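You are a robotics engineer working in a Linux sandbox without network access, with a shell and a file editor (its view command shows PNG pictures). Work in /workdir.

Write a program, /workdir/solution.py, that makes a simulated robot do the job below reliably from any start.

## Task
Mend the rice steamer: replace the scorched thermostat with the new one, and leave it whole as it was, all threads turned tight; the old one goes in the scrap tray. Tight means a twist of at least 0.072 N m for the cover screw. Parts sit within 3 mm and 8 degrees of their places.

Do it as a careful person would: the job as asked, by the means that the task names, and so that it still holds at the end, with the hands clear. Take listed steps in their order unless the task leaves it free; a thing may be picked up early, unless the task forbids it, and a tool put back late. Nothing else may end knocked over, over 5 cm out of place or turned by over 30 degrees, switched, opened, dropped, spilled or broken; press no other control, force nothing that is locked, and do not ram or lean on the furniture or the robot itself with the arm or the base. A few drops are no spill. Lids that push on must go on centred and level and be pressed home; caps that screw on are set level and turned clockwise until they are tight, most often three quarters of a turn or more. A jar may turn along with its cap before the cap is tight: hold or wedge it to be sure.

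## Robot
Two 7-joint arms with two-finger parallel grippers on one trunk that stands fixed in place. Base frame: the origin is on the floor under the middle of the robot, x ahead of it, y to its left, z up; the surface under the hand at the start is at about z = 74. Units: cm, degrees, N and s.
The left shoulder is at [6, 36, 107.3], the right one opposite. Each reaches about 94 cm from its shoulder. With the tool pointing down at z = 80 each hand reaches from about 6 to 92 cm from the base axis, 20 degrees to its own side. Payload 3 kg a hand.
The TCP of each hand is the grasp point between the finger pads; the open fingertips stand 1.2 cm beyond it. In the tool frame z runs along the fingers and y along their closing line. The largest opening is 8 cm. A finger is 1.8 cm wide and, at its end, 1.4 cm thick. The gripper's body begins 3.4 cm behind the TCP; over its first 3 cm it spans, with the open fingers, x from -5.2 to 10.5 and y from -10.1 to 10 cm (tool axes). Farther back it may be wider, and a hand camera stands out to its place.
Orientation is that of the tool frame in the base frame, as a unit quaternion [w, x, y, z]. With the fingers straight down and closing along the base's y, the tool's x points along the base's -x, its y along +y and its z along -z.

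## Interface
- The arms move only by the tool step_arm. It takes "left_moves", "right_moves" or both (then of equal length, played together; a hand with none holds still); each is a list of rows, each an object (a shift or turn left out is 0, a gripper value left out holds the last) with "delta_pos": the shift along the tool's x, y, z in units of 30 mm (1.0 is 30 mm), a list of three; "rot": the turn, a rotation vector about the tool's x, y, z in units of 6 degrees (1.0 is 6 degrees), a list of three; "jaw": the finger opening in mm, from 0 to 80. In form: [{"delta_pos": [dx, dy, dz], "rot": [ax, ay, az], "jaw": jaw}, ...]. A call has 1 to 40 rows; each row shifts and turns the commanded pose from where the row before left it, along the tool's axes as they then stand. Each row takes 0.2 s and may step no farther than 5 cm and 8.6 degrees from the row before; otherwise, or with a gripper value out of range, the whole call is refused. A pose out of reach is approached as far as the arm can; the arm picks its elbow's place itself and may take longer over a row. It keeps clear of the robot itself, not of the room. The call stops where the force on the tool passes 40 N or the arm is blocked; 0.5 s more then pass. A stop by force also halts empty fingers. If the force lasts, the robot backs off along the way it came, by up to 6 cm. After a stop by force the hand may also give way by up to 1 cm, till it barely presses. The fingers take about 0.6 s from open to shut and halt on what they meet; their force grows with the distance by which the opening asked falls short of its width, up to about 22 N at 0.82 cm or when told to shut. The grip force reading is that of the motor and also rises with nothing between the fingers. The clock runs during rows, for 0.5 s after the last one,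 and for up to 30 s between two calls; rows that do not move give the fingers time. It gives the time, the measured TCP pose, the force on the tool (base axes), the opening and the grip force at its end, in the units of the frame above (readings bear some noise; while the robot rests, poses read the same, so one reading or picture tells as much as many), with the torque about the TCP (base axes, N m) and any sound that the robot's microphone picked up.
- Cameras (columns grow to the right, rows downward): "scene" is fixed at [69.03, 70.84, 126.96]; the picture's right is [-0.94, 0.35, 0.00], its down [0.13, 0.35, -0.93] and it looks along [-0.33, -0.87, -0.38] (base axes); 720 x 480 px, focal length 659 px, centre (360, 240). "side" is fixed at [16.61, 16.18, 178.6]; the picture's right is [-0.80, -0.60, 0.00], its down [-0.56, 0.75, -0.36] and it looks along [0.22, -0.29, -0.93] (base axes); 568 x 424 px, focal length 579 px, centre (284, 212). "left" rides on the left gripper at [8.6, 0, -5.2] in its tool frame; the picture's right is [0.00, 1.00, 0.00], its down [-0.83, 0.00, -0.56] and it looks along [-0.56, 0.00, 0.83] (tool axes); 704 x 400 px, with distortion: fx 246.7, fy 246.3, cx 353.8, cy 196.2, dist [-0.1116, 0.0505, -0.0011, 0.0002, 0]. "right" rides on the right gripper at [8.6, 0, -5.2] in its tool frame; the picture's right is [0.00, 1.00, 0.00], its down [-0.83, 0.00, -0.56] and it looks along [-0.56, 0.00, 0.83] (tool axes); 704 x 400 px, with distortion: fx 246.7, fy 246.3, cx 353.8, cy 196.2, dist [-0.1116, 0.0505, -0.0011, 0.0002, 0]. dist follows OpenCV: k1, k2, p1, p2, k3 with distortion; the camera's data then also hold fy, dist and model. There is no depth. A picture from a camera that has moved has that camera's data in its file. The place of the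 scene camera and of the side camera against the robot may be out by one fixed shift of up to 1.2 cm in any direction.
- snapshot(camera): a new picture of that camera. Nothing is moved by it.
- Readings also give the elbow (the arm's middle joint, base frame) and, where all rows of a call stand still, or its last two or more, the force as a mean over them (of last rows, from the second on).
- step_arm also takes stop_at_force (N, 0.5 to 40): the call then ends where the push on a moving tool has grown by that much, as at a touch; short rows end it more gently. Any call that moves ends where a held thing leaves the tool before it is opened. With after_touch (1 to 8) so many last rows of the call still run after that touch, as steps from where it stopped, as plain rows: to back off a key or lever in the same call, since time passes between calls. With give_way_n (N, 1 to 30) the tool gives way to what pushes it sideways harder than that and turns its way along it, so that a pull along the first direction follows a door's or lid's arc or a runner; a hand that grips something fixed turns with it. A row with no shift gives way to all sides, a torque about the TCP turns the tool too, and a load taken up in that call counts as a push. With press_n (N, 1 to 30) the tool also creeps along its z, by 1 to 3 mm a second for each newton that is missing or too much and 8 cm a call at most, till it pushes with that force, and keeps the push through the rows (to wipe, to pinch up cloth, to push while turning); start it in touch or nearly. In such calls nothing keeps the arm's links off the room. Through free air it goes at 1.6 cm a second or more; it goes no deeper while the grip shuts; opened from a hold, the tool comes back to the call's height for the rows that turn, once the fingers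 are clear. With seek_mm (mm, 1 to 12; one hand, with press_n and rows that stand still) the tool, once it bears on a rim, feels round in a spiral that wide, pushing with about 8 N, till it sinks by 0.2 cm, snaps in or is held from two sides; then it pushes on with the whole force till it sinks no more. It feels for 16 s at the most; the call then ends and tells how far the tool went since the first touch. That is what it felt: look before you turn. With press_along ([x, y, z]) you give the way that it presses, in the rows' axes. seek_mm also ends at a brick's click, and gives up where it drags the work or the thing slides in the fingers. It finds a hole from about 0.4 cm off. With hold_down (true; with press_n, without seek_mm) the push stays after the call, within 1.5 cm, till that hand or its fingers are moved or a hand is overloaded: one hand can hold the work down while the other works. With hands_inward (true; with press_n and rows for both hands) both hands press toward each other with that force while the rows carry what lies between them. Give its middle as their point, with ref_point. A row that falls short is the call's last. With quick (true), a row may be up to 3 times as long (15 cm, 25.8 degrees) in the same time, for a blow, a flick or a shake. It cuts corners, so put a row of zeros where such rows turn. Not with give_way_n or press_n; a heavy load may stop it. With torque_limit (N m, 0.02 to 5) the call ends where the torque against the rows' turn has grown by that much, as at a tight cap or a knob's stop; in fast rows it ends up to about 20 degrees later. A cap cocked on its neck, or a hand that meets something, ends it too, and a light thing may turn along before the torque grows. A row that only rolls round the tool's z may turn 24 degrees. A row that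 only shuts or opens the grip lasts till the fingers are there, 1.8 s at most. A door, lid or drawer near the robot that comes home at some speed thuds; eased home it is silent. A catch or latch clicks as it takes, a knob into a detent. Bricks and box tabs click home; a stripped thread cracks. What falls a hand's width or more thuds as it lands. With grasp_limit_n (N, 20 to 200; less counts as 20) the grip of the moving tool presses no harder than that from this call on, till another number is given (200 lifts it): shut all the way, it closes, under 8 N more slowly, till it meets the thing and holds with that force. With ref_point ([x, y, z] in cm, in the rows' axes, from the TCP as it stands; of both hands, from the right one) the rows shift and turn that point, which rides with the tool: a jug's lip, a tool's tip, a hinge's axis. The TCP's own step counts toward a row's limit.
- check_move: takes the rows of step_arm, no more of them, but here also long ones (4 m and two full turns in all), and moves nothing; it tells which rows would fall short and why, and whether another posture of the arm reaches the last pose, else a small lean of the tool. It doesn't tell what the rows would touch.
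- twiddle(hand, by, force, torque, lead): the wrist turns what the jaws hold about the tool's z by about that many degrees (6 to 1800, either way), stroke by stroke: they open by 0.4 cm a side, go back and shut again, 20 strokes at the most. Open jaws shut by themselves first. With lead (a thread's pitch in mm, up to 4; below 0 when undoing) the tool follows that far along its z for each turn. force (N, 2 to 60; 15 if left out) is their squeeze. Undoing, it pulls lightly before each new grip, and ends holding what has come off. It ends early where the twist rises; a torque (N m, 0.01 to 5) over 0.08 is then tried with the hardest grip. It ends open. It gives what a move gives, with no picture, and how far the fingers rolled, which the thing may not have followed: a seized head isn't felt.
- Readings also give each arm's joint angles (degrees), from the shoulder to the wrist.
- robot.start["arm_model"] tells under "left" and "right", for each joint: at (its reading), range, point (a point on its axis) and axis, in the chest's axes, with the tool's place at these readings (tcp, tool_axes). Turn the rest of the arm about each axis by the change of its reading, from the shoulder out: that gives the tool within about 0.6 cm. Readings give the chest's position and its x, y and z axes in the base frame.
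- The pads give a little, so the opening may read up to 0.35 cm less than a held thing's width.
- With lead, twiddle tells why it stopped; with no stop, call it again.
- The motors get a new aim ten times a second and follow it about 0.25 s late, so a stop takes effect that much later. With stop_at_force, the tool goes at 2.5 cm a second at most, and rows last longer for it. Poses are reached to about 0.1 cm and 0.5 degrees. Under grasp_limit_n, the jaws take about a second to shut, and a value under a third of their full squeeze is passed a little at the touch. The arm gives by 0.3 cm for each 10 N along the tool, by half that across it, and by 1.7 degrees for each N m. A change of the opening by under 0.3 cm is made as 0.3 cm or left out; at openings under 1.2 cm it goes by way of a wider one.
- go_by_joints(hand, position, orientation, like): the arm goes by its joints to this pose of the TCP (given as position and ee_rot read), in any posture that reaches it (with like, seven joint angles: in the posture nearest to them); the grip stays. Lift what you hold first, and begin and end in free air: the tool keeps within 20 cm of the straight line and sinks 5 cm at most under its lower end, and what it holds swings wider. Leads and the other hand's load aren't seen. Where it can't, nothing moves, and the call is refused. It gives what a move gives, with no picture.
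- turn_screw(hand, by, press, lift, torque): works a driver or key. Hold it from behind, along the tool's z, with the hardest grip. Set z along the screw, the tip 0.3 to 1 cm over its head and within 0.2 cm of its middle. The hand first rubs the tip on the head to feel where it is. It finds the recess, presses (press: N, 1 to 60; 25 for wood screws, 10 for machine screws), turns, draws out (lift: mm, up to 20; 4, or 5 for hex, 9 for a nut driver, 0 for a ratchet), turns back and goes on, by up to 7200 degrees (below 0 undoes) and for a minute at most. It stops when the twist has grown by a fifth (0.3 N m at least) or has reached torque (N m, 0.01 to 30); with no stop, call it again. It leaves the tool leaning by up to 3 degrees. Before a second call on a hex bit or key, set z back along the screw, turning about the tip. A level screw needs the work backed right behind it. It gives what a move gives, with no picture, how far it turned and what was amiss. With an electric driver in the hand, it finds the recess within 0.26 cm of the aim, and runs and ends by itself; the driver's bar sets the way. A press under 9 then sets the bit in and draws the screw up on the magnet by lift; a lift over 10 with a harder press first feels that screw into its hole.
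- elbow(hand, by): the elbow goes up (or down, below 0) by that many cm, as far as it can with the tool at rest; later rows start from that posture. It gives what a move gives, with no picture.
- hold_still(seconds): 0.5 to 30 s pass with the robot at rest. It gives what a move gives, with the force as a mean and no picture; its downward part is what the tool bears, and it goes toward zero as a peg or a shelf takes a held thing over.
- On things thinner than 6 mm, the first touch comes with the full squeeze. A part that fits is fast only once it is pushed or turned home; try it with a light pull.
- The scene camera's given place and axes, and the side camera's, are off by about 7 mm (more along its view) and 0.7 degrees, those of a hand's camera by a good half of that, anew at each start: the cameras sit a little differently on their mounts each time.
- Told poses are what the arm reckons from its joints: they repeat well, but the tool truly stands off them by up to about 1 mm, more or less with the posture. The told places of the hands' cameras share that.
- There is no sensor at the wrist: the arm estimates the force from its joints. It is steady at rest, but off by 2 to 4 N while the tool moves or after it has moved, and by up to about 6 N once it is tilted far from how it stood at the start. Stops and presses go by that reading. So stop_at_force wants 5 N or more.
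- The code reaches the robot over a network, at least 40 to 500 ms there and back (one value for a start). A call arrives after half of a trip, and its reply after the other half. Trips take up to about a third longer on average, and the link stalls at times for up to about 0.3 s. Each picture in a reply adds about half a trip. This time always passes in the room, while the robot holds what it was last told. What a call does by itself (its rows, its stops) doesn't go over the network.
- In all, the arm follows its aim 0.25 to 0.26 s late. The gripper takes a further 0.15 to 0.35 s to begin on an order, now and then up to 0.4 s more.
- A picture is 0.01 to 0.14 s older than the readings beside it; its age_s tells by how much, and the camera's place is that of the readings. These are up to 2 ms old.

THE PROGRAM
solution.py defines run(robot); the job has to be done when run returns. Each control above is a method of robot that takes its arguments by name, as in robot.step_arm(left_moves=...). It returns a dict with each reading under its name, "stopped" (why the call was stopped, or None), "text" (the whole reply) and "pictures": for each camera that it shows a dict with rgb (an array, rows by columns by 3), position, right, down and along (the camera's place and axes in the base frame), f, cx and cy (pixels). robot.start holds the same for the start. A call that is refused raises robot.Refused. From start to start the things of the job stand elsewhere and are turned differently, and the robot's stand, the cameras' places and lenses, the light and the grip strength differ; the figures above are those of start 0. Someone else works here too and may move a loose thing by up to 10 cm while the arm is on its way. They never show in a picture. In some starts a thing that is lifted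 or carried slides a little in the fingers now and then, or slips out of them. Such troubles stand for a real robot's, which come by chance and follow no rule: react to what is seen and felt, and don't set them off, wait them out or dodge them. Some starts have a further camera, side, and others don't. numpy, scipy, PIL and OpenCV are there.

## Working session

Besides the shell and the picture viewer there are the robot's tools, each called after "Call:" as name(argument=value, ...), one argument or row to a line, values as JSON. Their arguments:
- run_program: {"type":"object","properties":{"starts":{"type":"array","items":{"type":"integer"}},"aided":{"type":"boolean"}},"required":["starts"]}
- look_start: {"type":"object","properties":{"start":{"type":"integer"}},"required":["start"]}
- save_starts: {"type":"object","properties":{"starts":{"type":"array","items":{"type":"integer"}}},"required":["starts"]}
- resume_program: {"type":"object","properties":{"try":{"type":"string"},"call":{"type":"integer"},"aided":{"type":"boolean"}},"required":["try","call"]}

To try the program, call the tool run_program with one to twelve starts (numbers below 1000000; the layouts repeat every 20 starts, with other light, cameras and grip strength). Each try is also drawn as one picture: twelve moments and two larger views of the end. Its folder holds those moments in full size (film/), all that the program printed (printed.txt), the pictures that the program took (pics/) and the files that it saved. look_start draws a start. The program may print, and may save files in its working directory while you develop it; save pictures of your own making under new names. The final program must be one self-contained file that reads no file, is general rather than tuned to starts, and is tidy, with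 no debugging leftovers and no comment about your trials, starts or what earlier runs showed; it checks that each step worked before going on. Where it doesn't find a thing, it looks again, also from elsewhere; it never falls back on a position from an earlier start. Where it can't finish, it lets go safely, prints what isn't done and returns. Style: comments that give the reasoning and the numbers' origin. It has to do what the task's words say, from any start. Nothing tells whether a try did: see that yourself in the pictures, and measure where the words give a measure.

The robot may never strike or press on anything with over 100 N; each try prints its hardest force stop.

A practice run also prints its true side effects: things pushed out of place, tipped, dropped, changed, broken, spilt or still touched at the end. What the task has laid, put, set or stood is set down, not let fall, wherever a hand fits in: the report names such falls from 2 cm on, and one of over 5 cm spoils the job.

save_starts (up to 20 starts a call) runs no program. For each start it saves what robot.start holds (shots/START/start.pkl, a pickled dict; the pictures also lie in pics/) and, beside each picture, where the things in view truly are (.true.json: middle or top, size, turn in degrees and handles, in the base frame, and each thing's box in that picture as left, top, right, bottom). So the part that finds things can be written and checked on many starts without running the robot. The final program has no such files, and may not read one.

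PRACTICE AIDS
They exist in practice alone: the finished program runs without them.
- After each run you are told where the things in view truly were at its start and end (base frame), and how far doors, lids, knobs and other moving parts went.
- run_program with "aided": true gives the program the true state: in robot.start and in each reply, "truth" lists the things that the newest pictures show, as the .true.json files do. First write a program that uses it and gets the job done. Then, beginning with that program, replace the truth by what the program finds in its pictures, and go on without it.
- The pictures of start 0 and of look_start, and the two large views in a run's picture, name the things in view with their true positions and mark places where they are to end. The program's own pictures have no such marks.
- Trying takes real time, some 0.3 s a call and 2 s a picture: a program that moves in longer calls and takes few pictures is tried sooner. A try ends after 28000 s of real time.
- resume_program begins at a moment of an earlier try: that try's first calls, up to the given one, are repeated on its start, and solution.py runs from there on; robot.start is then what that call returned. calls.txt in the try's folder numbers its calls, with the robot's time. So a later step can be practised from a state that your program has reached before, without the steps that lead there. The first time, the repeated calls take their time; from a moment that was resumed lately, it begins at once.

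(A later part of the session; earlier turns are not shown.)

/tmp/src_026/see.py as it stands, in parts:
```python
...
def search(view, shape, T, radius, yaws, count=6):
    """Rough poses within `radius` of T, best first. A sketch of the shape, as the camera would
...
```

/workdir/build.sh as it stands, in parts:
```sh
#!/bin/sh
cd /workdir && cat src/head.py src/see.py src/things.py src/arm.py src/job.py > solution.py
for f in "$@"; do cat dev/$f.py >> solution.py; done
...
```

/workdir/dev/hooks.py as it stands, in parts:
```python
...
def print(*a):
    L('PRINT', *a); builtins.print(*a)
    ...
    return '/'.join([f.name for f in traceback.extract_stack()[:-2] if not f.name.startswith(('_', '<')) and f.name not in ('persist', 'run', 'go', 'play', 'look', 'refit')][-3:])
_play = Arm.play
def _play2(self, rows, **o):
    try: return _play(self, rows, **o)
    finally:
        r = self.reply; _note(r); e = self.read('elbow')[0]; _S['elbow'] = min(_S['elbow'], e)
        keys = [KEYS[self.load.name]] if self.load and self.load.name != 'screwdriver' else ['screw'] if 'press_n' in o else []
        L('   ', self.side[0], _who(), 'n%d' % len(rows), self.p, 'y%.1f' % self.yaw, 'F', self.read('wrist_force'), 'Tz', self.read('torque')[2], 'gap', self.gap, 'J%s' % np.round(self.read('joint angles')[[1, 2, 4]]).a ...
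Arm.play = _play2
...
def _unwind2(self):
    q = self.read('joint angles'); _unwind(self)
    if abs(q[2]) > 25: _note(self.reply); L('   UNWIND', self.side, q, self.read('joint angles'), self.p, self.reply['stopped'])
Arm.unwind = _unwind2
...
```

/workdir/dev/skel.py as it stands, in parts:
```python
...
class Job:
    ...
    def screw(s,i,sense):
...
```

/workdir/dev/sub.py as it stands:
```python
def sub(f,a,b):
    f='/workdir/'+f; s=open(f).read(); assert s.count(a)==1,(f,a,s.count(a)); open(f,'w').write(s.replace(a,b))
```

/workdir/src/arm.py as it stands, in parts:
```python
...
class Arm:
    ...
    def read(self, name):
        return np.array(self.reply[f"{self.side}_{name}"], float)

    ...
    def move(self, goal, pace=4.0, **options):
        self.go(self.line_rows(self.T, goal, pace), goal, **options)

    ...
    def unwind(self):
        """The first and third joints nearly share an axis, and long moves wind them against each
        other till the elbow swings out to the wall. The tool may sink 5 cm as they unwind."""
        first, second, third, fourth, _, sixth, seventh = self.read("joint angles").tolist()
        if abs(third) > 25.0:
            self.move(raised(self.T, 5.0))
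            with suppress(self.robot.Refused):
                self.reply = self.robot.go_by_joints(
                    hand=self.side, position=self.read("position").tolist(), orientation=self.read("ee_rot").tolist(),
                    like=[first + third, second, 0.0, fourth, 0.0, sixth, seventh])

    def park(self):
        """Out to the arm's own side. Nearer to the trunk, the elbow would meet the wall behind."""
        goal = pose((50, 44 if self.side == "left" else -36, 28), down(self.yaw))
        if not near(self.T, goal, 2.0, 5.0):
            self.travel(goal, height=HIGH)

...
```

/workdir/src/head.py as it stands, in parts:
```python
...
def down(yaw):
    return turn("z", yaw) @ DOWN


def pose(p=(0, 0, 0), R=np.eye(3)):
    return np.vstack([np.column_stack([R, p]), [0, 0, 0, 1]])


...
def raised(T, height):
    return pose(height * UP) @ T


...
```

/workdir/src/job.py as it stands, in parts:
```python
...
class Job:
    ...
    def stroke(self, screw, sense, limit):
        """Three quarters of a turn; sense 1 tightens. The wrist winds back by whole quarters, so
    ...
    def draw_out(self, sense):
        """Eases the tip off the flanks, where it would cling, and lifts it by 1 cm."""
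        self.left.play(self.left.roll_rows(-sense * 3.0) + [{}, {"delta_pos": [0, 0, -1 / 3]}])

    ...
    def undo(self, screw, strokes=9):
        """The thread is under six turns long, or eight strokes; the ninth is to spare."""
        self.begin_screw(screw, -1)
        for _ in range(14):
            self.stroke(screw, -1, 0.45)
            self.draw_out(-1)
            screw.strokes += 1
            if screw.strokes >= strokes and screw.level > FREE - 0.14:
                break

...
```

View /tmp/a.png

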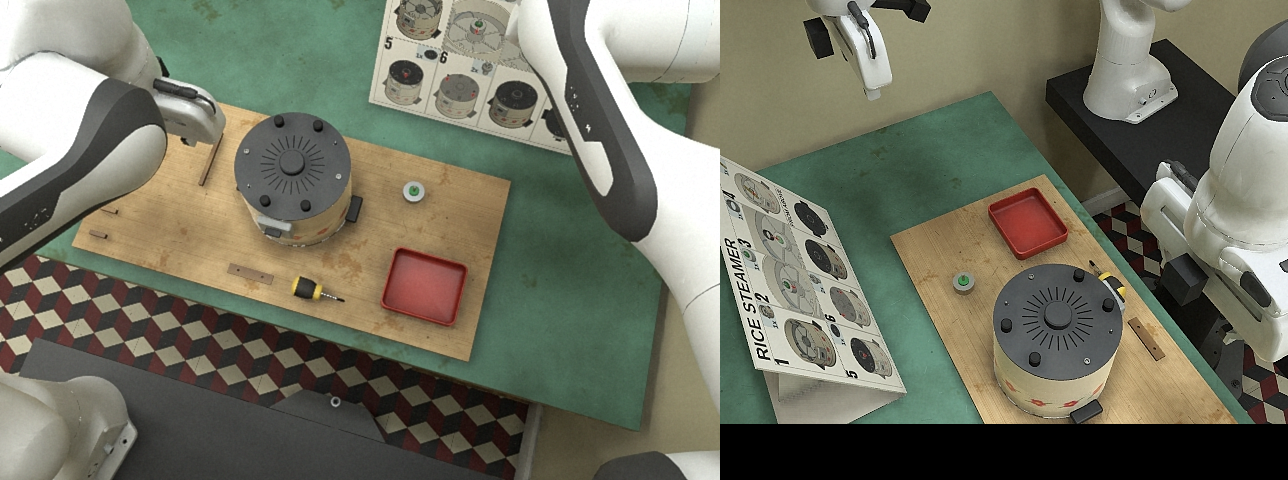

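View /workdir/runs/031_start128/film.png

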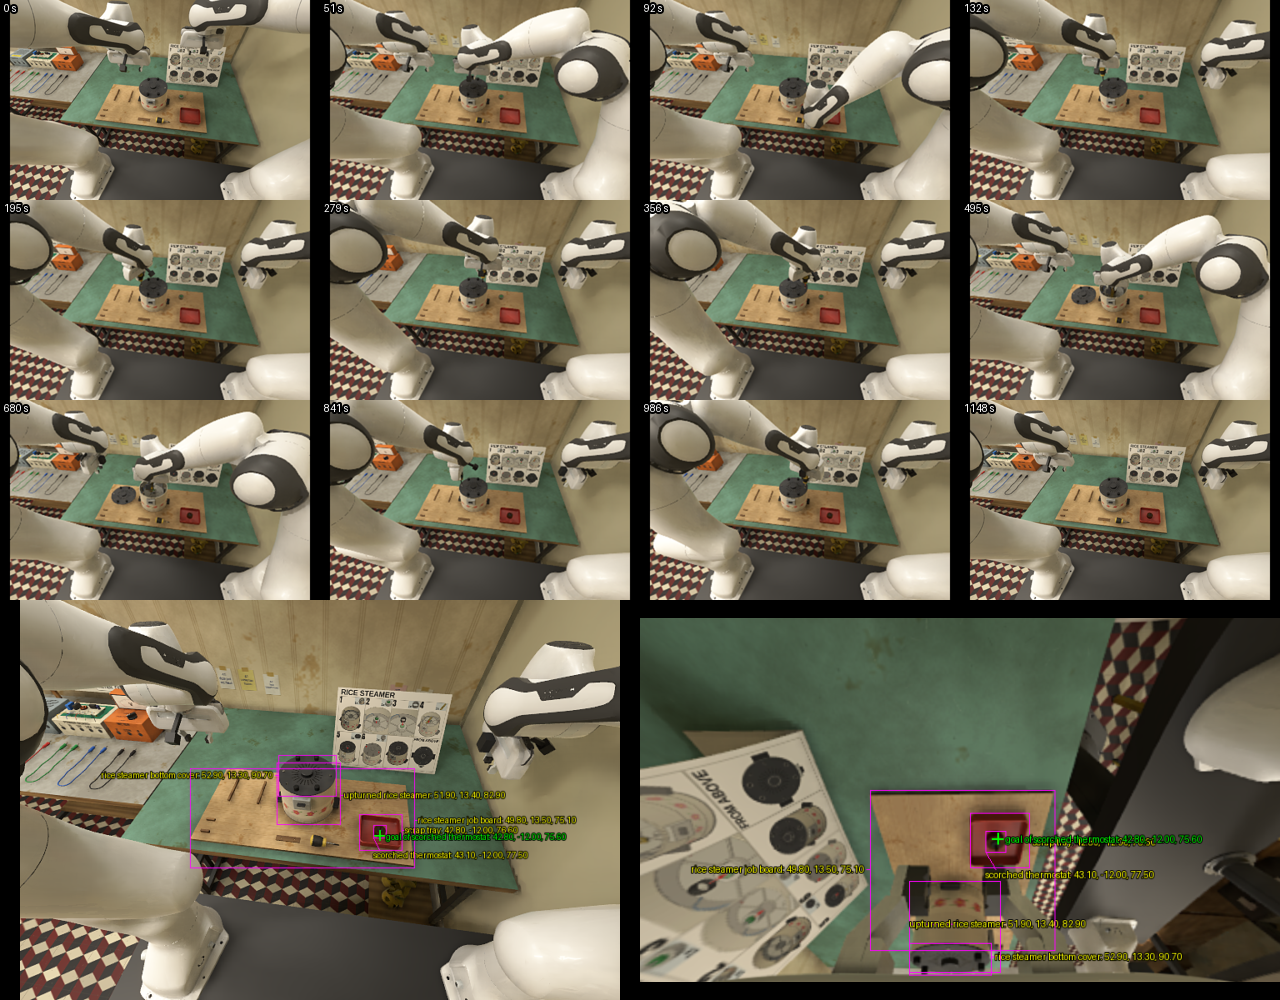

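```bash
cd /workdir && python3 - <<'E'
import glob,re
for d in ['runs/031_start128','runs/031_start130']:
    prev=None
    for l in open(d+'/log.txt'):
        if 'UNWIND' in l: print('      ',l[:150].strip())
        m=re.search(r'^ *(\d+) +([lr]) (\S+) n\d+ \[(.*?)\] y(\S+) .* J\[(.*?)\] J7 (\S+) E\[(.*?)\]',l)
        if not m or m[2]!='r': continue
        e=list(map(int,m[8].split())); y=round(float(m[5])); p=[round(float(x)) for x in m[4].split()]; j=list(map(int,m[6].split()))
        if prev is None or abs(j[1]-prev[1])>6 or e[1]<-40: print(m[1],m[3][:30].ljust(30),p,y,'J',j,'E',e)
        prev=j
E
```

```text
4 find_steamer/travel            [43, -6, 35] 0 J [-1, 8, 14] E [12, -32, 139]
10 make_way/park/travel           [50, -36, 28] 0 J [-16, -9, -3] E [6, -37, 140]
51 calibrate/hover/travel         [53, 14, 23] 0 J [28, 14, -8] E [23, -22, 131]
65 calibrate/travel               [45, 13, 28] 90 J [18, 26, -9] E [19, -25, 135]
       68    UNWIND right [ 27.8  17.7  26.3 103.   -9.1  61.5 -32.3] [ 50.3  13.7   1.4  98.9  -0.5  67.3 -37.9] [45.15 13.3  32.94] None
70 calibrate/travel/move          [45, 13, 28] 90 J [16, 2, -1] E [16, -23, 135]
74 calibrate/travel               [53, 13, 22] 180 J [29, 14, -8] E [23, -22, 131]
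81 calibrate/travel               [53, 13, 27] 0 J [26, -2, 1] E [20, -21, 132]
90 pick/hover/travel              [37, 2, 22] 89 J [-4, 19, 9] E [9, -31, 139]
107 fetch_driver/hand_over/travel  [45, 0, 31] 89 J [-10, 1, 64] E [8, -34, 140]
438 set_aside/set_down/travel      [37, 2, 22] 90 J [-4, 15, 9] E [9, -31, 139]
453 make_way/park/travel           [50, -36, 28] 90 J [-16, -11, -3] E [5, -38, 140]
490 pick/hover/travel              [49, 13, 22] 0 J [26, 23, -12] E [23, -23, 132]
507 set_aside/set_down/travel      [60, -19, 22] 0 J [10, 13, -3] E [19, -33, 137]
520 make_way/park/travel           [50, -36, 28] 0 J [-16, 2, 1] E [5, -36, 140]
547 pick/hover/travel              [53, 13, 22] 0 J [30, 22, -13] E [24, -23, 131]
575 set_down/release/move          [43, -12, 8] 0 J [11, 20, -9] E [19, -31, 137]
597 put_in/hover/travel            [53, 13, 22] 0 J [31, 26, -15] E [25, -23, 131]
       600    UNWIND right [ 25.3  31.1  25.7  92.9 -14.9  59.6  55.3] [45.7 25.8  1.2 89.8 -0.5 64.7 46.9] [52.72 13.48 27.01] None
602 hover/travel/move              [53, 13, 18] 0 J [31, 2, -1] E [22, -19, 130]
621 make_way/park/travel           [50, -36, 28] 0 J [-17, -20, -7] E [5, -39, 140]
661 pick/hover/travel              [60, -18, 22] 0 J [10, -11, 2] E [18, -31, 137]
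679 put_in/hover/travel            [49, 13, 22] 0 J [24, 0, 0] E [19, -21, 133]
698 make_way/park/travel           [50, -36, 28] 0 J [-17, -24, -8] E [5, -40, 140]
746 pick/hover/travel              [50, -35, 28] 88 J [-19, -35, -13] E [6, -42, 139]
748 fetch_driver/pick/jaws         [50, -36, 28] 88 J [-16, -17, -6] E [5, -39, 140]
752 pick/hover/travel              [36, 2, 22] 89 J [-4, 11, 9] E [9, -31, 139]
769 fetch_driver/hand_over/travel  [45, 0, 31] 90 J [-10, -4, 63] E [8, -35, 140]
1134 set_aside/set_down/travel      [37, 2, 22] 90 J [-4, 13, 8] E [9, -31, 139]
1148 clear_hands/park/travel        [50, -36, 28] 89 J [-17, -12, -4] E [5, -38, 140]
5 find_steamer/travel            [43, -6, 35] 0 J [-1, 11, 14] E [12, -32, 139]
11 make_way/park/travel           [50, -36, 28] 0 J [-16, -6, -2] E [5, -37, 140]
       50    UNWIND left [  6.6  -4.6  26.  131.    2.7  53.2  30.8] [ 25.9  -7.4   6.9 127.    1.2  60.6  32. ] [48.17  8.53 31.98] None
64 calibrate/hover/travel         [48, 9, 23] 0 J [17, 19, -7] E [19, -26, 135]
81 calibrate/travel               [40, 8, 28] 90 J [5, 26, -3] E [13, -28, 138]
       84    UNWIND right [ 27.3   4.9  25.5 118.9  -2.6  56.6 -36.1] [ 27.    1.9  25.5 114.8  -1.   63.5 -37.2] [40.29  8.3  33.01] None
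92 calibrate/travel               [48, 8, 22] -180 J [21, 35, -15] E [22, -27, 134]
       95    UNWIND right [  14.2   20.7   34.8  110.2  -14.6   53.9 -124.2] [  39.8   13.9    7.1  107.7   -2.    58.9 -132.4] [48.26  8.37 27.1 ] None
97 calibrate/travel/move          [48, 8, 22] -180 J [17, 7, -3] E [19, -24, 135]
117 pick/hover/travel              [32, -3, 22] 90 J [-16, 18, 16] E [3, -35, 140]
138 fetch_driver/hand_over/travel  [45, 0, 31] 90 J [-10, -9, 63] E [9, -35, 140]
536 set_aside/set_down/travel      [32, -3, 22] 90 J [-16, 15, 14] E [4, -35, 140]
552 make_way/park/travel           [50, -36, 28] 90 J [-16, -12, -4] E [6, -38, 140]
597 pick/hover/travel              [44, 9, 22] 0 J [15, 25, -8] E [18, -26, 136]
       601    UNWIND right [ 24.9  14.6  25.4 116.6  -8.   50.6  54.7] [ 44.8   9.6   4.6 113.8  -0.9  56.7  49.8] [44.36  8.51 26.98] None
602 hover/travel/move              [44, 8, 20] 0 J [15, 0, 0] E [16, -24, 136]
621 set_aside/set_down/travel      [51, -23, 22] 0 J [-6, -14, -2] E [11, -36, 140]
635 make_way/park/travel           [50, -36, 28] 0 J [-17, -22, -8] E [6, -40, 140]
667 pick/hover/travel              [48, 8, 22] 0 J [17, -1, 0] E [18, -24, 135]
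688 scrap_old/hover/travel         [38, -17, 22] 0 J [-23, -9, -5] E [3, -40, 140]
708 pick/hover/travel              [52, -9, 22] 90 J [6, -27, 4] E [15, -29, 138]
       712    UNWIND right [ 57.2   5.9 -26.8 127.6   3.7  47.3 -62. ] [ 56.9   1.3 -26.4 124.7   0.8  54.2 -59.9] [52.16 -8.68 26.99] None
789 make_way/park/travel           [50, -36, 28] 0 J [-22, -44, -18] E [6, -44, 139]
790 travel/unwind/move             [50, -36, 33] 0 J [-26, -42, -19] E [4, -46, 138]
       792    UNWIND right [ 46.1 -21.6 -44.5 141.4 -18.   55.8  14.1] [ 11.4 -19.1 -10.7 137.4  -3.7  61.6   3.1] [ 50.03 -35.98  32.8 ] None
794 park/travel/move               [50, -36, 28] -1 J [-16, -11, -4] E [5, -38, 140]
841 pick/hover/travel              [51, -23, 22] 0 J [-6, -2, 0] E [11, -35, 140]
862 put_in/hover/travel            [44, 9, 22] 0 J [13, 16, -5] E [17, -26, 136]
885 make_way/park/travel           [50, -36, 28] 0 J [-16, -10, -3] E [5, -38, 140]
       892    UNWIND left [  5.8  -0.4  27.5 134.9   0.1  45.5  33.3] [ 26.3  -4.8   6.8 131.8   0.5  53.   32.8] [47.83  8.66 27.01] None
946 pick/hover/travel              [32, -3, 22] 89 J [-16, 9, 11] E [5, -35, 140]
967 fetch_driver/hand_over/travel  [45, 0, 31] 90 J [-10, -16, 61] E [9, -36, 140]
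       1150    UNWIND left [ 10.4   1.9  28.6 124.2  -1.   54.2  39.2] [ 10.3  -1.7  28.3 120.3   1.   61.3  37.8] [47.94  2.24 31.9 ] None
1325 set_aside/set_down/travel      [32, -3, 22] 89 J [-16, 9, 11] E [5, -36, 140]
1342 clear_hands/park/travel        [50, -36, 28] 88 J [-16, -19, -6] E [6, -39, 140]
```

```bash
cd /workdir && grep -n "STOP" runs/031_start131/log.txt | grep -v "touch" | cut -c1-330; echo; awk '$1>=560 && $1<=600' runs/031_start131/log.txt | cut -c1-300 | sed -E 's/ J\[.*E\[[^]]*\]//'
```

```text
91:  120     r fetch_driver/hand_over/travel n13 [36.73 -7.78 14.04] y88.8 F [-0.2  0.2 -0.2] Tz 0.01 gap 0.0 J[-4 16 15] J7 -59.6 E[ 10 -31 139]   STOP in row 3 the held thing left the tool; the commanded pose is now the measured  
155:  202     l stroke/enter/set_tip n5 [52.63 11.07 22.59] y135.5 F [ 0.5  0.3 -0.1] Tz 0.14 gap 3.1 J[ 3 12 -1] J7 -195.9 E[ 15  32 138]  screw [52.8, 11.1, 89.9] y121.0 t0 ; screw [52.8, -4.1, 89.9] y-90.0 t0 ; screw [53.0, 11.3, 95.1] y19.0 t82 STOP in row 5 the force on the tool passed its limit at 40 N (the readings are fr
772: 1020     l tighten/stroke n23 [52.92 11.09 22.28] y-103.4 F [ 0.8 -0.5  0.6] Tz 0.02 gap 3.1 J[ 4 22 -2] J7 -74.3 E[ 16  32 138]  screw [53.0, 11.1, 89.9] y-117.0 t0 ; screw [52.9, -4.1, 90.3] y113.0 t0 ; screw [52.7, 11.3, 95.0] y158.0 t84 STOP in row 1 the torque grew by the amount asked; the commanded pose is now the me 
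890: 1159     l tighten/stroke n23 [52.9  -4.18 22.3 ] y146.5 F [ 0.2  0.6 -0.6] Tz 0.01 gap 3.1 J[ 24  46 -21] J7 -159.1 E[ 25  30 134]  screw [53.0, 11.1, 89.9] y-131.0 t0 ; screw [52.9, -4.1, 89.9] y-134.0 t0 ; screw [53.3, -3.9, 95.0] y49.0 t84 STOP in row 2 the torque grew by the amount asked; the commanded pose is now the 

  560     r grasp/settle/move n3 [49.47  3.59 17.02] y-0.2 F [-0.5  1.   0.7] Tz 0.11 gap 1.64    
  562     r lift/grasp/move n7 [49.48  3.62 14.59] y-0.3 F [-0.2 -0.7  0.8] Tz 0.34 gap 1.64    
  564     r grasp/settle/move n3 [49.45  3.61 14.56] y-0.3 F [ 0.5 -0.9  1.4] Tz 0.35 gap 1.64    
  565     r grasp/close/jaws n2 [49.35  3.53 14.5 ] y-0.1 F [-0.5 -2.8  0.5] Tz 0.31 gap 0.5    
  566     r lift/grasp/close n1 [49.35  3.52 14.49] y-0.2 F [-0.5 -1.5  0.5] Tz 0.27 gap 0.5    
  567     r take_out_lever/pick/lift n5 [49.36  3.53 15.31] y-0.3 F [-0.5 -0.5 -0.6] Tz 0.06 gap 0.5  lever [49.6, 3.5, 89.6] y-90.0 t0  
  569     r pick/lift/move n5 [49.37  3.48 17.53] y-0.3 F [-1.6 -0.7 -0.4] Tz -0.03 gap 0.5  lever [49.6, 3.5, 91.8] y-90.0 t0  
  572     r set_aside/set_down/travel n13 [ 55.67 -28.39  21.85] y-0.1 F [-0.3  0.3 -0.5] Tz 0.2 gap 0.5  lever [55.9, -28.4, 96.2] y-90.0 t0  
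  574     r set_down/travel/move n7 [ 55.61 -28.34   3.98] y0.3 F [-0.8 -0.8 -0.3] Tz -0.03 gap 0.5  lever [55.8, -28.3, 78.3] y-90.0 t0  
  576     r set_aside/set_down/touch n22 [ 55.58 -28.31   2.38] y0.3 F [-1.2  0.9  1.5] Tz 0.04 gap 0.0   STOP in row 9 the held thing left the tool; the commanded pose is now the measured  
  576 PRINT Trying again: the lever slipped out of the fingers.
  578     r take_out_lever/pick/jaws n2 [ 55.58 -28.31   2.38] y0.3 F [-0.9  0.5  0.1] Tz 0.04 gap 1.6    
  580     r pick/hover/travel n5 [ 55.68 -28.33   7.02] y0.3 F [-0.6  0.5 -0.4] Tz -0.08 gap 1.6    
  580    LOOK v053_r_take-out-lever_spot drift 0.037
  580   SPOT lever [ 55.85 -28.24   0.  ] y0.1 l0.0 moved 0.07 [0.93] 0.0s lever [55.9, -28.4, 75.8] y-90.0 t0
  582     r lift/grasp/move n3 [ 55.56 -28.21   4.08] y0.3 F [-0.6 -0.3 -0.4] Tz 0.28 gap 1.6    
  583     r grasp/settle/move n3 [ 55.69 -28.27   4.06] y-0.1 F [-1.1 -1.2 -1.2] Tz 0.18 gap 1.6    
  585     r lift/grasp/move n8 [ 55.67 -28.3    1.53] y0.3 F [-0.6 -1.1  0.9] Tz 0.15 gap 1.6    
  587     r grasp/settle/move n3 [ 55.61 -28.19   1.54] y-0.2 F [-0.9 -0.8  0. ] Tz -0.01 gap 1.6    
  588     r grasp/close/jaws n2 [ 55.61 -28.19   1.54] y-0.2 F [-0.7 -1.2  0.3] Tz -0.03 gap 0.5    
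  589     r lift/grasp/close n1 [ 55.61 -28.19   1.54] y-0.2 F [-0.8 -1.1  0.2] Tz -0.04 gap 0.5    
  590     r take_out_lever/pick/lift n5 [ 55.61 -28.21   2.35] y-0.2 F [-0.3 -1.2 -1.1] Tz -0.13 gap 0.5  lever [55.9, -28.2, 76.6] y-90.0 t0  
  592     r pick/lift/move n5 [ 55.67 -28.17   4.53] y-0.2 F [-1.3 -0.2 -1.4] Tz -0.1 gap 0.5  lever [55.9, -28.2, 78.8] y-90.0 t0  
  594     r set_aside/set_down/travel n4 [ 55.54 -28.34   4.51] y0.3 F [-1.2  0.   0.3] Tz -0.06 gap 0.5  lever [55.8, -28.3, 78.8] y-90.0 t0  
  595     r set_down/travel/move n3 [ 55.62 -28.38   4.11] y-0.1 F [-1.5 -0.3 -0.4] Tz 0.03 gap 0.5  lever [55.9, -28.4, 78.3] y-90.0 t0  
  598     r set_aside/set_down/touch n23 [ 55.61 -28.39   1.54] y-0.2 F [ 0.4 -0.1  0.5] Tz 0.26 gap 0.5  lever [55.9, -28.4, 75.8] y-90.0 t0 STOP in row 1 the force on the tool changed by as much as was asked; the commanded  
  600     r set_aside/set_down/touch n10 [ 55.61 -28.39   1.54] y-0.1 F [ 0.  -0.4  0.6] Tz 0.24 gap 0.5  lever [55.9, -28.4, 75.8] y-90.0 t0 STOP in row 3 the force on the tool changed by as much as was asked; the commanded  
```

```bash
cd /workdir && n=$(grep -n "undo/stroke n.*STOP" runs/031_start124/log.txt | head -1 | cut -d: -f1); sed -n "$((n-62)),$((n+6))p" runs/031_start124/log.txt | grep -v "LOOK\|FIT\|settle\|set_tip/move" | sed -E 's/ J\[.*E\[[^]]*\]//; s/screw \[[0-9.]+, 2[0-9.]+, [0-9.]+\] y[-0-9.]+ t[0-9]+//' | cut -c1-220
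```

```text
  481     l stroke/enter/set_tip n5 [58.01  5.73 22.94] y131.3 F [-0.6  2.1  4. ] Tz 0.03 gap 3.09   ; screw [57.9, 5.8, 90.3] y-130.0 t0 ; screw [58.2, 6.0, 95.5] y49.0 t84  
  481   AIM tip [-0.16  0.01  7.47] screw [57.95  5.75 14.9 ] shift [-0.1  0. ] cover yaw 0.0
  481   ENTER was 0.46 now 0.57
  486     l undo/stroke n23 [57.84  5.73 22.88] y44.3 F [ 1.4 -0.5  5.2] Tz 0.06 gap 3.09   ; screw [57.9, 5.8, 90.3] y141.0 t0 ; screw [58.2, 5.5, 95.4] y-39.0 t83  
  486   DEPTH was 0.46 now 0.51
  488     l undo/draw_out n3 [57.8   5.8  23.55] y41.4 F [ 0.1 -0.4  1. ] Tz -0.01 gap 3.09    
  491     l undo/stroke n15 [57.86  5.72 23.56] y131.3 F [ 1.  -0.4  2. ] Tz 0.0 gap 3.09    
  496     l stroke/enter/set_tip n5 [58.    5.61 23.11] y131.3 F [1.4 2.3 4.7] Tz -0.05 gap 3.09   ; screw [57.9, 5.8, 90.3] y127.0 t0 ; screw [58.2, 5.9, 95.7] y48.0 t83  
  496   AIM tip [-0.19 -0.    7.47] screw [57.96  5.72 14.9 ] shift [-0.1  0. ] cover yaw 0.1
  496   ENTER was 0.51 now 0.74
  498     l stroke/enter/move n3 [58.05  5.5  23.56] y131.3 F [ 0.7  0.2 -0.3] Tz -0.01 gap 3.09    
  503     l stroke/enter/set_tip n5 [58.39  5.69 23.17] y131.3 F [-1.2  0.1  6. ] Tz 0.17 gap 3.09   ; screw [57.9, 5.8, 90.3] y127.0 t0 ; screw [58.5, 6.0, 95.7] y49.0 t84  
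  503   AIM tip [-0.16  0.01  7.47] screw [57.98  5.76 14.9 ] shift [0.2 0. ] cover yaw 0.1
  503   ENTER was 0.51 now 0.80
  504     l stroke/enter/move n3 [58.36  5.72 23.63] y131.3 F [0.5 0.1 0.4] Tz 0.08 gap 3.09    
  509     l stroke/enter/set_tip n5 [57.93  5.58 23.19] y131.3 F [-0.7 -0.1  6. ] Tz 0.04 gap 3.09   ; screw [57.9, 5.8, 90.3] y127.0 t0 ; screw [58.1, 5.9, 95.7] y50.0 t84  
  509   AIM tip [-0.2   0.    7.47] screw [57.97  5.73 14.9 ] shift [-0.2  0. ] cover yaw 0.1
  509   ENTER was 0.51 now 0.82
  511     l stroke/enter/move n3 [57.93  5.59 23.55] y131.3 F [ 1.1 -1.2 -0.2] Tz 0.0 gap 3.09    
  516     l stroke/enter/set_tip n5 [58.26  5.77 23.18] y131.2 F [-0.4 -1.2  6.2] Tz 0.07 gap 3.09   ; screw [57.9, 5.8, 90.3] y127.0 t0 ; screw [58.4, 6.0, 95.7] y44.0 t84  
  516   AIM tip [-0.21  0.02  7.47] screw [57.96  5.74 14.9 ] shift [0.1  0.17] cover yaw 0.1
  516   ENTER was 0.51 now 0.81
  517     l stroke/enter/move n3 [58.26  5.79 23.59] y131.3 F [-0.4 -0.9  0.9] Tz 0.11 gap 3.09    
  521     l stroke/enter/set_tip n5 [57.99  5.39 23.16] y131.3 F [-0.9  1.5  5.4] Tz 0.07 gap 3.09   ; screw [57.9, 5.8, 90.3] y127.0 t0 ; screw [58.2, 5.7, 95.7] y50.0 t83  
  521   AIM tip [-0.18  0.01  7.47] screw [57.98  5.71 14.9 ] shift [-0.1  -0.17] cover yaw 0.1
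  521   ENTER was 0.51 now 0.79
  522     l stroke/enter/move n3 [57.98  5.38 23.52] y131.3 F [ 0.4  0.2 -0.7] Tz -0.04 gap 3.09    
  527     l stroke/enter/set_tip n5 [58.04  5.79 22.99] y131.3 F [-0.7  0.1  4.7] Tz 0.04 gap 3.09   ; screw [57.9, 5.8, 90.3] y127.0 t0 ; screw [58.2, 6.1, 95.5] y50.0 t84  
  527   AIM tip [-0.17  0.    7.47] screw [57.96  5.72 14.9 ] shift [-0.1   0.17] cover yaw 0.1
  527   ENTER was 0.51 now 0.62
  530     l undo/stroke n23 [57.98  6.   22.92] y-143.8 F [0.6 2.2 0.8] Tz 0.02 gap 3.09   ; screw [58.0, 6.1, 90.3] y135.0 t0 ; screw [57.7, 6.3, 95.5] y121.0 t83 STOP in row 1 the torque grew by the amount asked; the c
  530   DEPTH was 0.51 now 0.55
  532     l undo/draw_out n3 [57.92  5.89 23.87] y-146.8 F [ 0.3  0.3 -0.2] Tz 0.05 gap 3.09    
  532 STEP return_driver [] floors 75.25 75.29
  536     l return_driver/hand_over/travel n16 [44.87  4.35 34.7 ] y-0.1 F [-1.1 -0.4  1.3] Tz 0.03 gap 3.1    
  539     r return_driver/hand_over/travel n12 [44.96 -5.28 36.36] y90.1 F [3.7 0.8 2. ] Tz 0.26 gap 2.63    
```

```bash
cd /workdir && sed -n '91,92p' runs/031_start131/log.txt | cut -c200-; sed -n '146,170p' runs/031_start131/log.txt | grep -v "LOOK\|FIT" | sed -E 's/ J\[.*E\[[^]]*\]//; s/screw \[[0-9.]+, -4[0-9.]+, [0-9.]+\] y[-0-9.]+ t[0-9]+//' | cut -c1-330; grep -l SOUND runs/*/log.txt | head; cat runs/031_start131/printed.txt
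```

```text
ded pose is now the measured  

  192     l undo/stroke n23 [52.73 11.12 22.59] y48.7 F [-1.7  1.9  9.6] Tz 0.03 gap 3.1  screw [52.8, 11.1, 89.9] y124.0 t0 ;  ; screw [53.0, 10.9, 95.1] y-64.0 t82  
  192   DEPTH was 0.08 now 0.11
  194     l undo/draw_out n3 [52.71 11.09 23.15] y45.4 F [ 0.1 -0.6 -1.9] Tz -0.09 gap 3.1    
  198     l undo/stroke n15 [52.76 11.08 23.1 ] y135.5 F [-0.5  0.5 -1.6] Tz 0.08 gap 3.1    
  199     l enter/set_tip/move n3 [52.51 11.25 23.18] y135.5 F [ 0.7 -1.7 -0.8] Tz 0.02 gap 3.1    
  200     l set_tip/settle/move n3 [52.6  11.18 23.12] y135.5 F [ 0.1 -0.9 -0.5] Tz -0.03 gap 3.1    
  202     l stroke/enter/set_tip n5 [52.63 11.07 22.59] y135.5 F [ 0.5  0.3 -0.1] Tz 0.14 gap 3.1  screw [52.8, 11.1, 89.9] y121.0 t0 ;  ; screw [53.0, 11.3, 95.1] y19.0 t82 STOP in row 5 the force on the tool passed its limit at 40 N (the readings are from 
  202   AIM tip [ 0.23 -0.07  7.58] screw [52.74 11.11 14.9 ] shift [0. 0.] cover yaw 0.0
  202   ENTER was 0.11 now 0.12
  208     l undo/stroke n23 [52.76 11.14 22.64] y48.6 F [-2.8  4.8  8.4] Tz 0.09 gap 3.1  screw [52.8, 11.1, 90.0] y34.0 t0 ;  ; screw [53.1, 10.9, 95.1] y-66.0 t82  
  208   DEPTH was 0.11 now 0.16
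  209     l undo/draw_out n3 [52.83 11.02 23.24] y45.4 F [ 0.  -0.2 -1.4] Tz 0.08 gap 3.1    
  213     l undo/stroke n15 [52.78 11.01 23.26] y135.5 F [-0.5 -1.  -1.1] Tz 0.11 gap 3.1    
  214     l enter/set_tip/move n3 [52.6  11.12 23.21] y135.5 F [ 0.8 -0.7 -1.1] Tz 0.01 gap 3.1    
  216     l stroke/enter/set_tip n5 [52.63 11.08 22.63] y135.5 F [0.8 0.2 7.7] Tz 0.13 gap 3.1  screw [52.8, 11.1, 90.0] y32.0 t0 ;  ; screw [53.0, 11.3, 95.1] y18.0 t82  
  216   AIM tip [ 0.13 -0.08  7.58] screw [52.77 11.1  14.9 ] shift [0. 0.] cover yaw -0.0
  216   ENTER was 0.16 now 0.15
  221     l undo/stroke n23 [52.76 11.18 22.72] y48.4 F [-0.6  0.5 10.5] Tz 0.07 gap 3.1  screw [52.8, 11.1, 90.1] y-56.0 t0 ;  ; screw [53.1, 10.9, 95.2] y-67.0 t82  
  221   DEPTH was 0.16 now 0.24
Trying again: the screwdriver slipped out of the fingers.
Trying again: the lever slipped out of the fingers.
The steamer is mended.
```

```bash
cd /workdir && awk '/STEP tighten/{n++} n==1' runs/031_start126/log.txt | grep -v "LOOK\|FIT\|settle\|set_tip/move\|AIM" | sed -E 's/ J\[.*E\[[^]]*\]//; s/screw \[[0-9.]+, 5\.[0-9.]+, [0-9.]+\] y[-0-9.]+ t[0-9]+//; s/the torque grew.*//; s/screw \[[0-9.]+, [0-9.]+, 9[45][0-9.]+\]//' | cut -c1-170 | awk '/gauge_driver\/touch/{on=1} on' | awk 'NR<=32 || NR>75' | head -100
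```

```text
 1006     l begin_screw/gauge_driver/touch n15 [57.94 19.36 22.33] y-0.0 F [0.1 0.9 1.1] Tz 0.16 gap 3.12   STOP in row 1 the force on the tool changed by as much as was 
 1008     l begin_screw/gauge_driver/touch n7 [57.95 19.36 22.33] y-0.0 F [0.2 0.9 1.1] Tz 0.14 gap 3.12   STOP in row 3 the force on the tool changed by as much as was a
 1009     l begin_screw/gauge_driver/move n3 [57.96 19.37 23.58] y-0.0 F [0.9 1.9 0.5] Tz 0.07 gap 3.12    
 1011     l begin_screw/gauge_driver/move n3 [57.85 20.97 23.63] y-0.0 F [1.  0.9 1.6] Tz 0.12 gap 3.12    
 1012     l tighten/begin_screw n5 [57.85 20.93 23.66] y91.1 F [-0.8  1.1  1.1] Tz -0.12 gap 3.12    
 1014     l tighten/stroke n3 [57.85 20.93 23.62] y91.1 F [-0.8  1.2  1.3] Tz -0.14 gap 3.12    
 1018     l stroke/enter/set_tip n5 [58.05 20.93 23.17] y91.1 F [-2.8  0.8  5.9] Tz -0.16 gap 3.12  screw [57.9, 21.0, 90.3] y156.0 t0 ;  ;  y-1.0 t84  
 1018   ENTER was 0.52 now 0.84
 1019     l stroke/enter/move n3 [58.03 20.93 23.62] y91.1 F [-1.6  1.5 -0.2] Tz -0.18 gap 3.12    
 1024     l stroke/enter/set_tip n5 [58.18 20.95 23.09] y91.1 F [-3.3  3.4  6.4] Tz -0.2 gap 3.12  screw [57.9, 21.0, 90.3] y156.0 t0 ;  ;  y7.0 t84  
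 1024   ENTER was 0.52 now 0.76
 1026     l stroke/enter/move n3 [58.28 20.87 23.52] y91.1 F [0.  2.2 0.5] Tz -0.19 gap 3.12    
 1031     l stroke/enter/set_tip n5 [57.91 20.96 23.01] y91.1 F [-1.2  3.   6.4] Tz -0.19 gap 3.12  screw [57.9, 21.0, 90.3] y156.0 t0 ;  ;  y6.0 t83  
 1031   ENTER was 0.52 now 0.68
 1034     l tighten/stroke n23 [57.9  20.95 22.85] y36.1 F [-1.5  2.8  1.6] Tz 0.19 gap 3.12  screw [57.9, 21.0, 90.3] y135.0 t0 ;  ;  y-46.0 t84 STOP in row 9 
 1034   DEPTH was 0.52 now 0.52
 1036     l tighten/feels_tight/twist n3 [57.9  20.94 22.85] y30.3 F [-3.5  4.1  9.4] Tz 0.1 gap 3.12  screw [57.9, 21.0, 90.3] y130.0 t0 ;  ;  y-51.0 t84  
 1037     l tighten/feels_tight/twist n3 [57.91 20.91 22.85] y23.9 F [-3.2  4.7  8.9] Tz 0.02 gap 3.12  screw [57.9, 21.0, 90.3] y123.0 t0 ;  ;  y-58.0 t84  
 1038     l tighten/feels_tight/twist n3 [57.89 20.91 22.85] y18.2 F [-2.5  3.   7.8] Tz -0.09 gap 3.12  screw [57.9, 21.0, 90.3] y118.0 t0 ;  ;  y-62.0 t84  
 1040     l tighten/feels_tight/twist n3 [57.88 20.88 22.85] y12.0 F [-1.4  3.4  6.3] Tz 0.0 gap 3.12  screw [57.9, 21.0, 90.3] y112.0 t0 ;  ;  y-68.0 t84  
 1041     l tighten/feels_tight/twist n3 [57.87 20.91 22.85] y6.2 F [-1.8  3.7  8. ] Tz 0.05 gap 3.12  screw [57.9, 21.0, 90.3] y106.0 t0 ;  ;  y-75.0 t84  
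 1043     l tighten/feels_tight/twist n3 [57.88 20.9  22.85] y0.2 F [-3.2  3.7  7.8] Tz 0.13 gap 3.12  screw [57.9, 21.0, 90.3] y100.0 t0 ;  ;  y-82.0 t84  
 1044     l tighten/feels_tight/twist n3 [57.9  20.91 22.85] y-5.8 F [-2.3  4.   7.1] Tz 0.07 gap 3.12  screw [57.9, 21.0, 90.3] y94.0 t0 ;  ;  y-91.0 t84  
 1046     l tighten/feels_tight/twist n3 [57.87 20.87 22.85] y-11.8 F [-1.3  5.   7.9] Tz 0.23 gap 3.12  screw [57.9, 21.0, 90.3] y88.0 t0 ;  ;  y-95.0 t84  
 1047     l tighten/feels_tight/twist n3 [57.88 20.9  22.84] y-18.1 F [-1.2  4.5  9. ] Tz 0.11 gap 3.12  screw [57.9, 21.0, 90.3] y82.0 t0 ;  ;  y-103.0 t84  
 1048     l tighten/feels_tight/twist n3 [57.87 20.95 22.83] y-23.8 F [-0.1  1.6  7.9] Tz 0.01 gap 3.12  screw [57.9, 21.0, 90.3] y76.0 t0 ;  ;  y-106.0 t84  
 1050     l tighten/feels_tight/twist n3 [57.89 20.92 22.83] y-30.1 F [0.1 3.7 9.6] Tz 0.0 gap 3.12  screw [57.9, 21.0, 90.3] y70.0 t0 ;  ;  y-115.0 t84  
 1051     l tighten/feels_tight/twist n3 [57.88 20.93 22.83] y-35.9 F [-1.1  2.7  9.2] Tz -0.03 gap 3.12  screw [57.9, 21.0, 90.3] y65.0 t0 ;  ;  y-121.0 t84  
 1052     l tighten/feels_tight/twist n3 [57.9  20.91 22.83] y-41.8 F [-1.2  3.   9.2] Tz -0.05 gap 3.12  screw [57.9, 21.0, 90.3] y59.0 t0 ;  ;  y-129.0 t84  
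 1054     l tighten/feels_tight/twist n3 [57.89 20.94 22.83] y-48.0 F [-0.5  2.3  8.3] Tz 0.12 gap 3.12  screw [57.9, 21.0, 90.3] y52.0 t0 ;  ;  y-135.0 t84  
 1055     l tighten/feels_tight/twist n3 [57.88 20.92 22.82] y-53.7 F [-1.3  2.8  7.2] Tz -0.04 gap 3.12  screw [57.9, 21.0, 90.3] y46.0 t0 ;  ;  y-141.0 t84  
 1057     l tighten/feels_tight/draw_out n3 [57.83 20.96 23.39] y-50.9 F [ 1.7  3.3 -2.2] Tz -0.13 gap 3.12    
 1170   DEPTH was 0.14 now 0.07
 1172     l tighten/draw_out n3 [57.99 21.12 22.99] y149.3 F [-0.2  2.4  0.3] Tz -0.04 gap 3.12    
 1176     l tighten/stroke n15 [58.03 21.17 23.02] y59.5 F [0.  2.8 2.1] Tz -0.11 gap 3.12    
 1181     l stroke/enter/set_tip n5 [57.98 20.98 22.39] y59.5 F [-1.1  1.3  5.6] Tz -0.16 gap 3.12  screw [58.0, 21.0, 90.0] y-107.0 t0 ;  ;  y-24.0 t83  
 1181   ENTER was 0.07 now 0.06
 1184     l tighten/stroke n23 [58.07 21.04 22.37] y13.1 F [-1.2  2.1  0.4] Tz 0.15 gap 3.12  screw [58.0, 21.0, 89.9] y-156.0 t0 ;  ;  y-79.0 t83 STOP in row 8 
 1184   DEPTH was 0.07 now 0.04
 1185     l tighten/feels_tight/twist n3 [58.11 21.02 22.37] y7.3 F [-2.5  3.2  7.6] Tz 0.03 gap 3.12  screw [58.0, 21.0, 89.9] y-161.0 t0 ;  ;  y-86.0 t84  
 1186     l tighten/feels_tight/twist n3 [58.2  20.99 22.39] y1.5 F [-2.3  3.5  9.6] Tz -0.01 gap 3.12  screw [58.0, 21.0, 89.9] y-167.0 t0 ;  ;  y-96.0 t84  
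 1188     l tighten/feels_tight/twist n3 [58.21 20.96 22.39] y-4.9 F [-0.9  2.9  6.8] Tz 0.01 gap 3.12  screw [58.0, 21.0, 89.9] y-174.0 t0 ;  ;  y-103.0 t84  
 1189     l tighten/feels_tight/twist n3 [58.17 20.99 22.39] y-10.7 F [-0.8  3.4  7.2] Tz 0.11 gap 3.12  screw [58.0, 21.0, 89.9] y-179.0 t0 ;  ;  y-106.0 t83  
 1191     l tighten/feels_tight/twist n3 [58.18 20.93 22.36] y-17.0 F [-1.1  2.7  7.7] Tz 0.06 gap 3.12  screw [58.0, 21.0, 89.9] y174.0 t0 ;  ;  y-115.0 t84  
 1192     l tighten/feels_tight/twist n3 [58.17 20.95 22.36] y-22.8 F [-2.2  2.5  8.9] Tz 0.07 gap 3.12  screw [58.0, 21.0, 89.9] y168.0 t0 ;  ;  y-120.0 t83  
 1194     l tighten/feels_tight/twist n3 [58.16 20.94 22.35] y-28.7 F [-2.1  2.1  5.8] Tz 0.2 gap 3.12  screw [58.0, 21.0, 89.9] y163.0 t0 ;  ;  y-126.0 t83  
 1195     l tighten/feels_tight/twist n3 [58.12 20.89 22.35] y-34.9 F [-3.7  2.   9.2] Tz 0.05 gap 3.12  screw [58.0, 21.0, 89.9] y156.0 t0 ;  ;  y-131.0 t84  
 1196     l tighten/feels_tight/twist n3 [58.13 20.89 22.35] y-40.9 F [-1.2 -0.4  8.4] Tz -0.01 gap 3.12  screw [58.0, 21.0, 89.9] y151.0 t0 ;  ;  y-138.0 t84  
 1198     l tighten/feels_tight/twist n3 [58.12 20.88 22.35] y-46.7 F [-0.9  1.2  7.5] Tz 0.05 gap 3.12  screw [58.0, 21.0, 89.9] y145.0 t0 ;  ;  y-143.0 t83  
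 1199     l tighten/feels_tight/twist n3 [58.08 20.87 22.35] y-52.8 F [-3.7  0.7  7.7] Tz 0.06 gap 3.12  screw [58.0, 21.0, 89.9] y139.0 t0 ;  ;  y-149.0 t84  
 1200     l tighten/feels_tight/twist n3 [58.03 20.86 22.37] y-58.8 F [-2.6  0.4  7.3] Tz 0.01 gap 3.12  screw [58.0, 21.0, 89.9] y133.0 t0 ;  ;  y-154.0 t84  
 1202     l tighten/feels_tight/twist n3 [58.08 20.92 22.36] y-64.7 F [-3.7 -1.1 10. ] Tz 0.04 gap 3.12  screw [58.0, 21.0, 89.9] y127.0 t0 ;  ;  y-160.0 t83  
 1203     l tighten/feels_tight/twist n3 [58.05 20.91 22.36] y-70.9 F [-3.  -2.5  6.6] Tz 0.18 gap 3.12  screw [58.0, 21.0, 89.9] y120.0 t0 ;  ;  y-166.0 t83  
 1204     l tighten/feels_tight/twist n3 [58.03 20.91 22.36] y-76.8 F [-2.5 -0.8  8.4] Tz 0.13 gap 3.12  screw [58.0, 21.0, 89.9] y115.0 t0 ;  ;  y-172.0 t83  
 1206     l tighten/feels_tight/draw_out n3 [58.01 21.06 22.9 ] y-74.0 F [ 0.8  0.8 -0.1] Tz 0.0 gap 3.12    
 1208     l tighten/stroke n7 [58.15 21.05 22.9 ] y16.1 F [-1.3  1.3  1.5] Tz 0.03 gap 3.12    
 1213     l stroke/enter/set_tip n5 [58.09 21.11 22.35] y16.1 F [-0.3 -1.9  4.7] Tz 0.1 gap 3.12  screw [58.0, 21.0, 89.9] y117.0 t0 ;  ;  y-77.0 t83  
 1213   ENTER was 0.04 now 0.02
 1218     l tighten/stroke n21 [58.05 21.15 22.31] y176.6 F [-1.2  0.9  1.3] Tz 0.04 gap 3.12  screw [58.0, 21.0, 89.9] y-81.0 t0 ;  ;  y95.0 t84 STOP in row 2 
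 1218   DEPTH was 0.04 now -0.02
 1220     l tighten/feels_tight/twist n3 [58.08 21.12 22.31] y171.1 F [-2.2  2.   7. ] Tz 0.47 gap 3.12  screw [58.0, 21.0, 89.9] y-82.0 t0 ;  ;  y90.0 t84  
 1221     l tighten/feels_tight/twist n3 [58.12 21.1  22.31] y165.1 F [-2.3  2.2  6.9] Tz 0.47 gap 3.12  screw [58.0, 21.0, 89.9] y-88.0 t0 ;  ;  y86.0 t84  
 1222     l tighten/feels_tight/twist n3 [58.17 21.08 22.31] y159.2 F [-1.5  1.4  8.2] Tz 0.37 gap 3.12  screw [58.0, 21.0, 89.9] y-94.0 t0 ;  ;  y82.0 t84  
 1224     l tighten/feels_tight/draw_out n3 [58.11 21.17 22.93] y161.4 F [0.5 2.7 0.6] Tz -0.18 gap 3.12    
 1225     l tighten/feels_tight n1 [58.11 21.16 22.91] y176.4 F [ 0.6  2.3 -1.1] Tz -0.3 gap 3.12    
 1226     l tighten/feels_tight/twist n3 [58.1  21.15 22.88] y170.4 F [-0.2  1.3  1.6] Tz -0.32 gap 3.12    
 1228     l tighten/feels_tight/twist n3 [58.11 21.14 22.94] y164.6 F [-1.   2.3  2. ] Tz -0.16 gap 3.12    
 1229     l tighten/feels_tight/twist n3 [58.11 21.14 22.93] y158.3 F [-1.2  1.   0.7] Tz -0.22 gap 3.12    
```

```bash
cd /workdir && python3 - <<'E'
exec(open('/workdir/dev/sub.py').read())
sub('dev/hooks.py',''' 'SOUND ' + str([v for k, v in r.items() if 'sound' in k or 'heard' in k]) if any('sound' in k or 'heard' in k for k in r) else '')''',''' _extra(r))''')
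sub('dev/hooks.py','_play = Arm.play\n','''def _extra(r):
    x = [l for l in r['text'].split('\\n') if l and not l.startswith(('time_s', 'left_', 'right_', 'chest', 'stopped', 'Stopped', 'truth'))]
    return 'EXTRA ' + ' / '.join(x)[:300] if x else ''
_play = Arm.play
''')
sub('src/arm.py','''        """The first and third joints nearly share an axis, and long moves wind them against each
        other till the elbow swings out to the wall. The tool may sink 5 cm as they unwind."""
        first, second, third, fourth, _, sixth, seventh = self.read("joint angles").tolist()
        if abs(third) > 25.0:
            self.move(raised(self.T, 5.0))
            with suppress(self.robot.Refused):
                self.reply = self.robot.go_by_joints(
                    hand=self.side, position=self.read("position").tolist(), orientation=self.read("ee_rot").tolist(),
                    like=[first + third, second, 0.0, fourth, 0.0, sixth, seventh])
''','''        """The first and third joints nearly share an axis. Long moves can wind them against each
        other till the elbow swings out to the wall. The tool may sink 5 cm as they unwind."""
        joints = self.read("joint angles")
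        if abs(joints[0] - joints[2]) > 50.0:
            joints[[0, 2]] = joints[[0, 2]].mean()
            self.move(raised(self.T, 5.0))
            with suppress(self.robot.Refused):
                self.reply = self.robot.go_by_joints(hand=self.side, position=self.read("position").tolist(),
                                                     orientation=self.read("ee_rot").tolist(), like=joints.tolist())
''')
sub('src/arm.py','''        """Out to the arm's own side. Nearer to the trunk, the elbow would meet the wall behind."""
        goal = pose((50, 44 if self.side == "left" else -36, 28), down(self.yaw))''','''        """Out to the arm's own side, so far ahead that the upper arm stands upright: there are
        walls close behind the elbows and to the right of them."""
        goal = pose((55, 44 if self.side == "left" else -31, 28), down(self.yaw))''')
sub('dev/hooks.py','if abs(q[2]) > 25:','if abs(q[2] - q[0]) > 50:')
sub('dev/hooks.py','[[1, 2, 4]]','[[0, 1, 2]]')
sub('src/job.py','''            self.stroke(screw, -1, 0.45)
            self.draw_out(-1)
            screw.strokes += 1
''','''            _, stopped = self.stroke(screw, -1, 0.45)
            self.draw_out(-1)
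            screw.strokes += not stopped
''')
E
grep -n " 121[0-9]\.\| 1220\." runs/031_start126/calls.txt; ls runs/031_start126/v*.pkl | tail -30 | head -22 | xargs -n1 basename | tr '\n' ' '; grep -n "LOOK" runs/031_start126/log.txt | awk '$2>1200 && $2<1220'
```

```text
619:619 1210.2 s step_arm
620:620 1211.5 s step_arm
621:621 1213.3 s step_arm
622:622 1218.2 s step_arm
623:623 1219.6 s step_arm
v077_l_tighten_gauge_driver.pkl v078_l_tighten_spot.pkl v079_l_tighten_set_tip.pkl v080_l_tighten_set_tip.pkl v081_l_tighten_set_tip.pkl v082_l_tighten_set_tip.pkl v083_l_tighten_set_tip.pkl v084_l_tighten_set_tip.pkl v085_l_tighten_set_tip.pkl v086_l_tighten_set_tip.pkl v087_l_tighten_set_tip.pkl v088_l_tighten_set_tip.pkl v089_l_tighten_set_tip.pkl v090_l_tighten_set_tip.pkl v091_l_tighten_set_tip.pkl v092_l_tighten_set_tip.pkl v093_l_tighten_gauge_driver.pkl v094_l_tighten_spot.pkl v095_l_tighten_set_tip.pkl v096_l_tighten_set_tip.pkl v097_l_tighten_set_tip.pkl v098_l_tighten_set_tip.pkl 876: 1208    LOOK v092_l_tighten_set_tip drift 0.061
```

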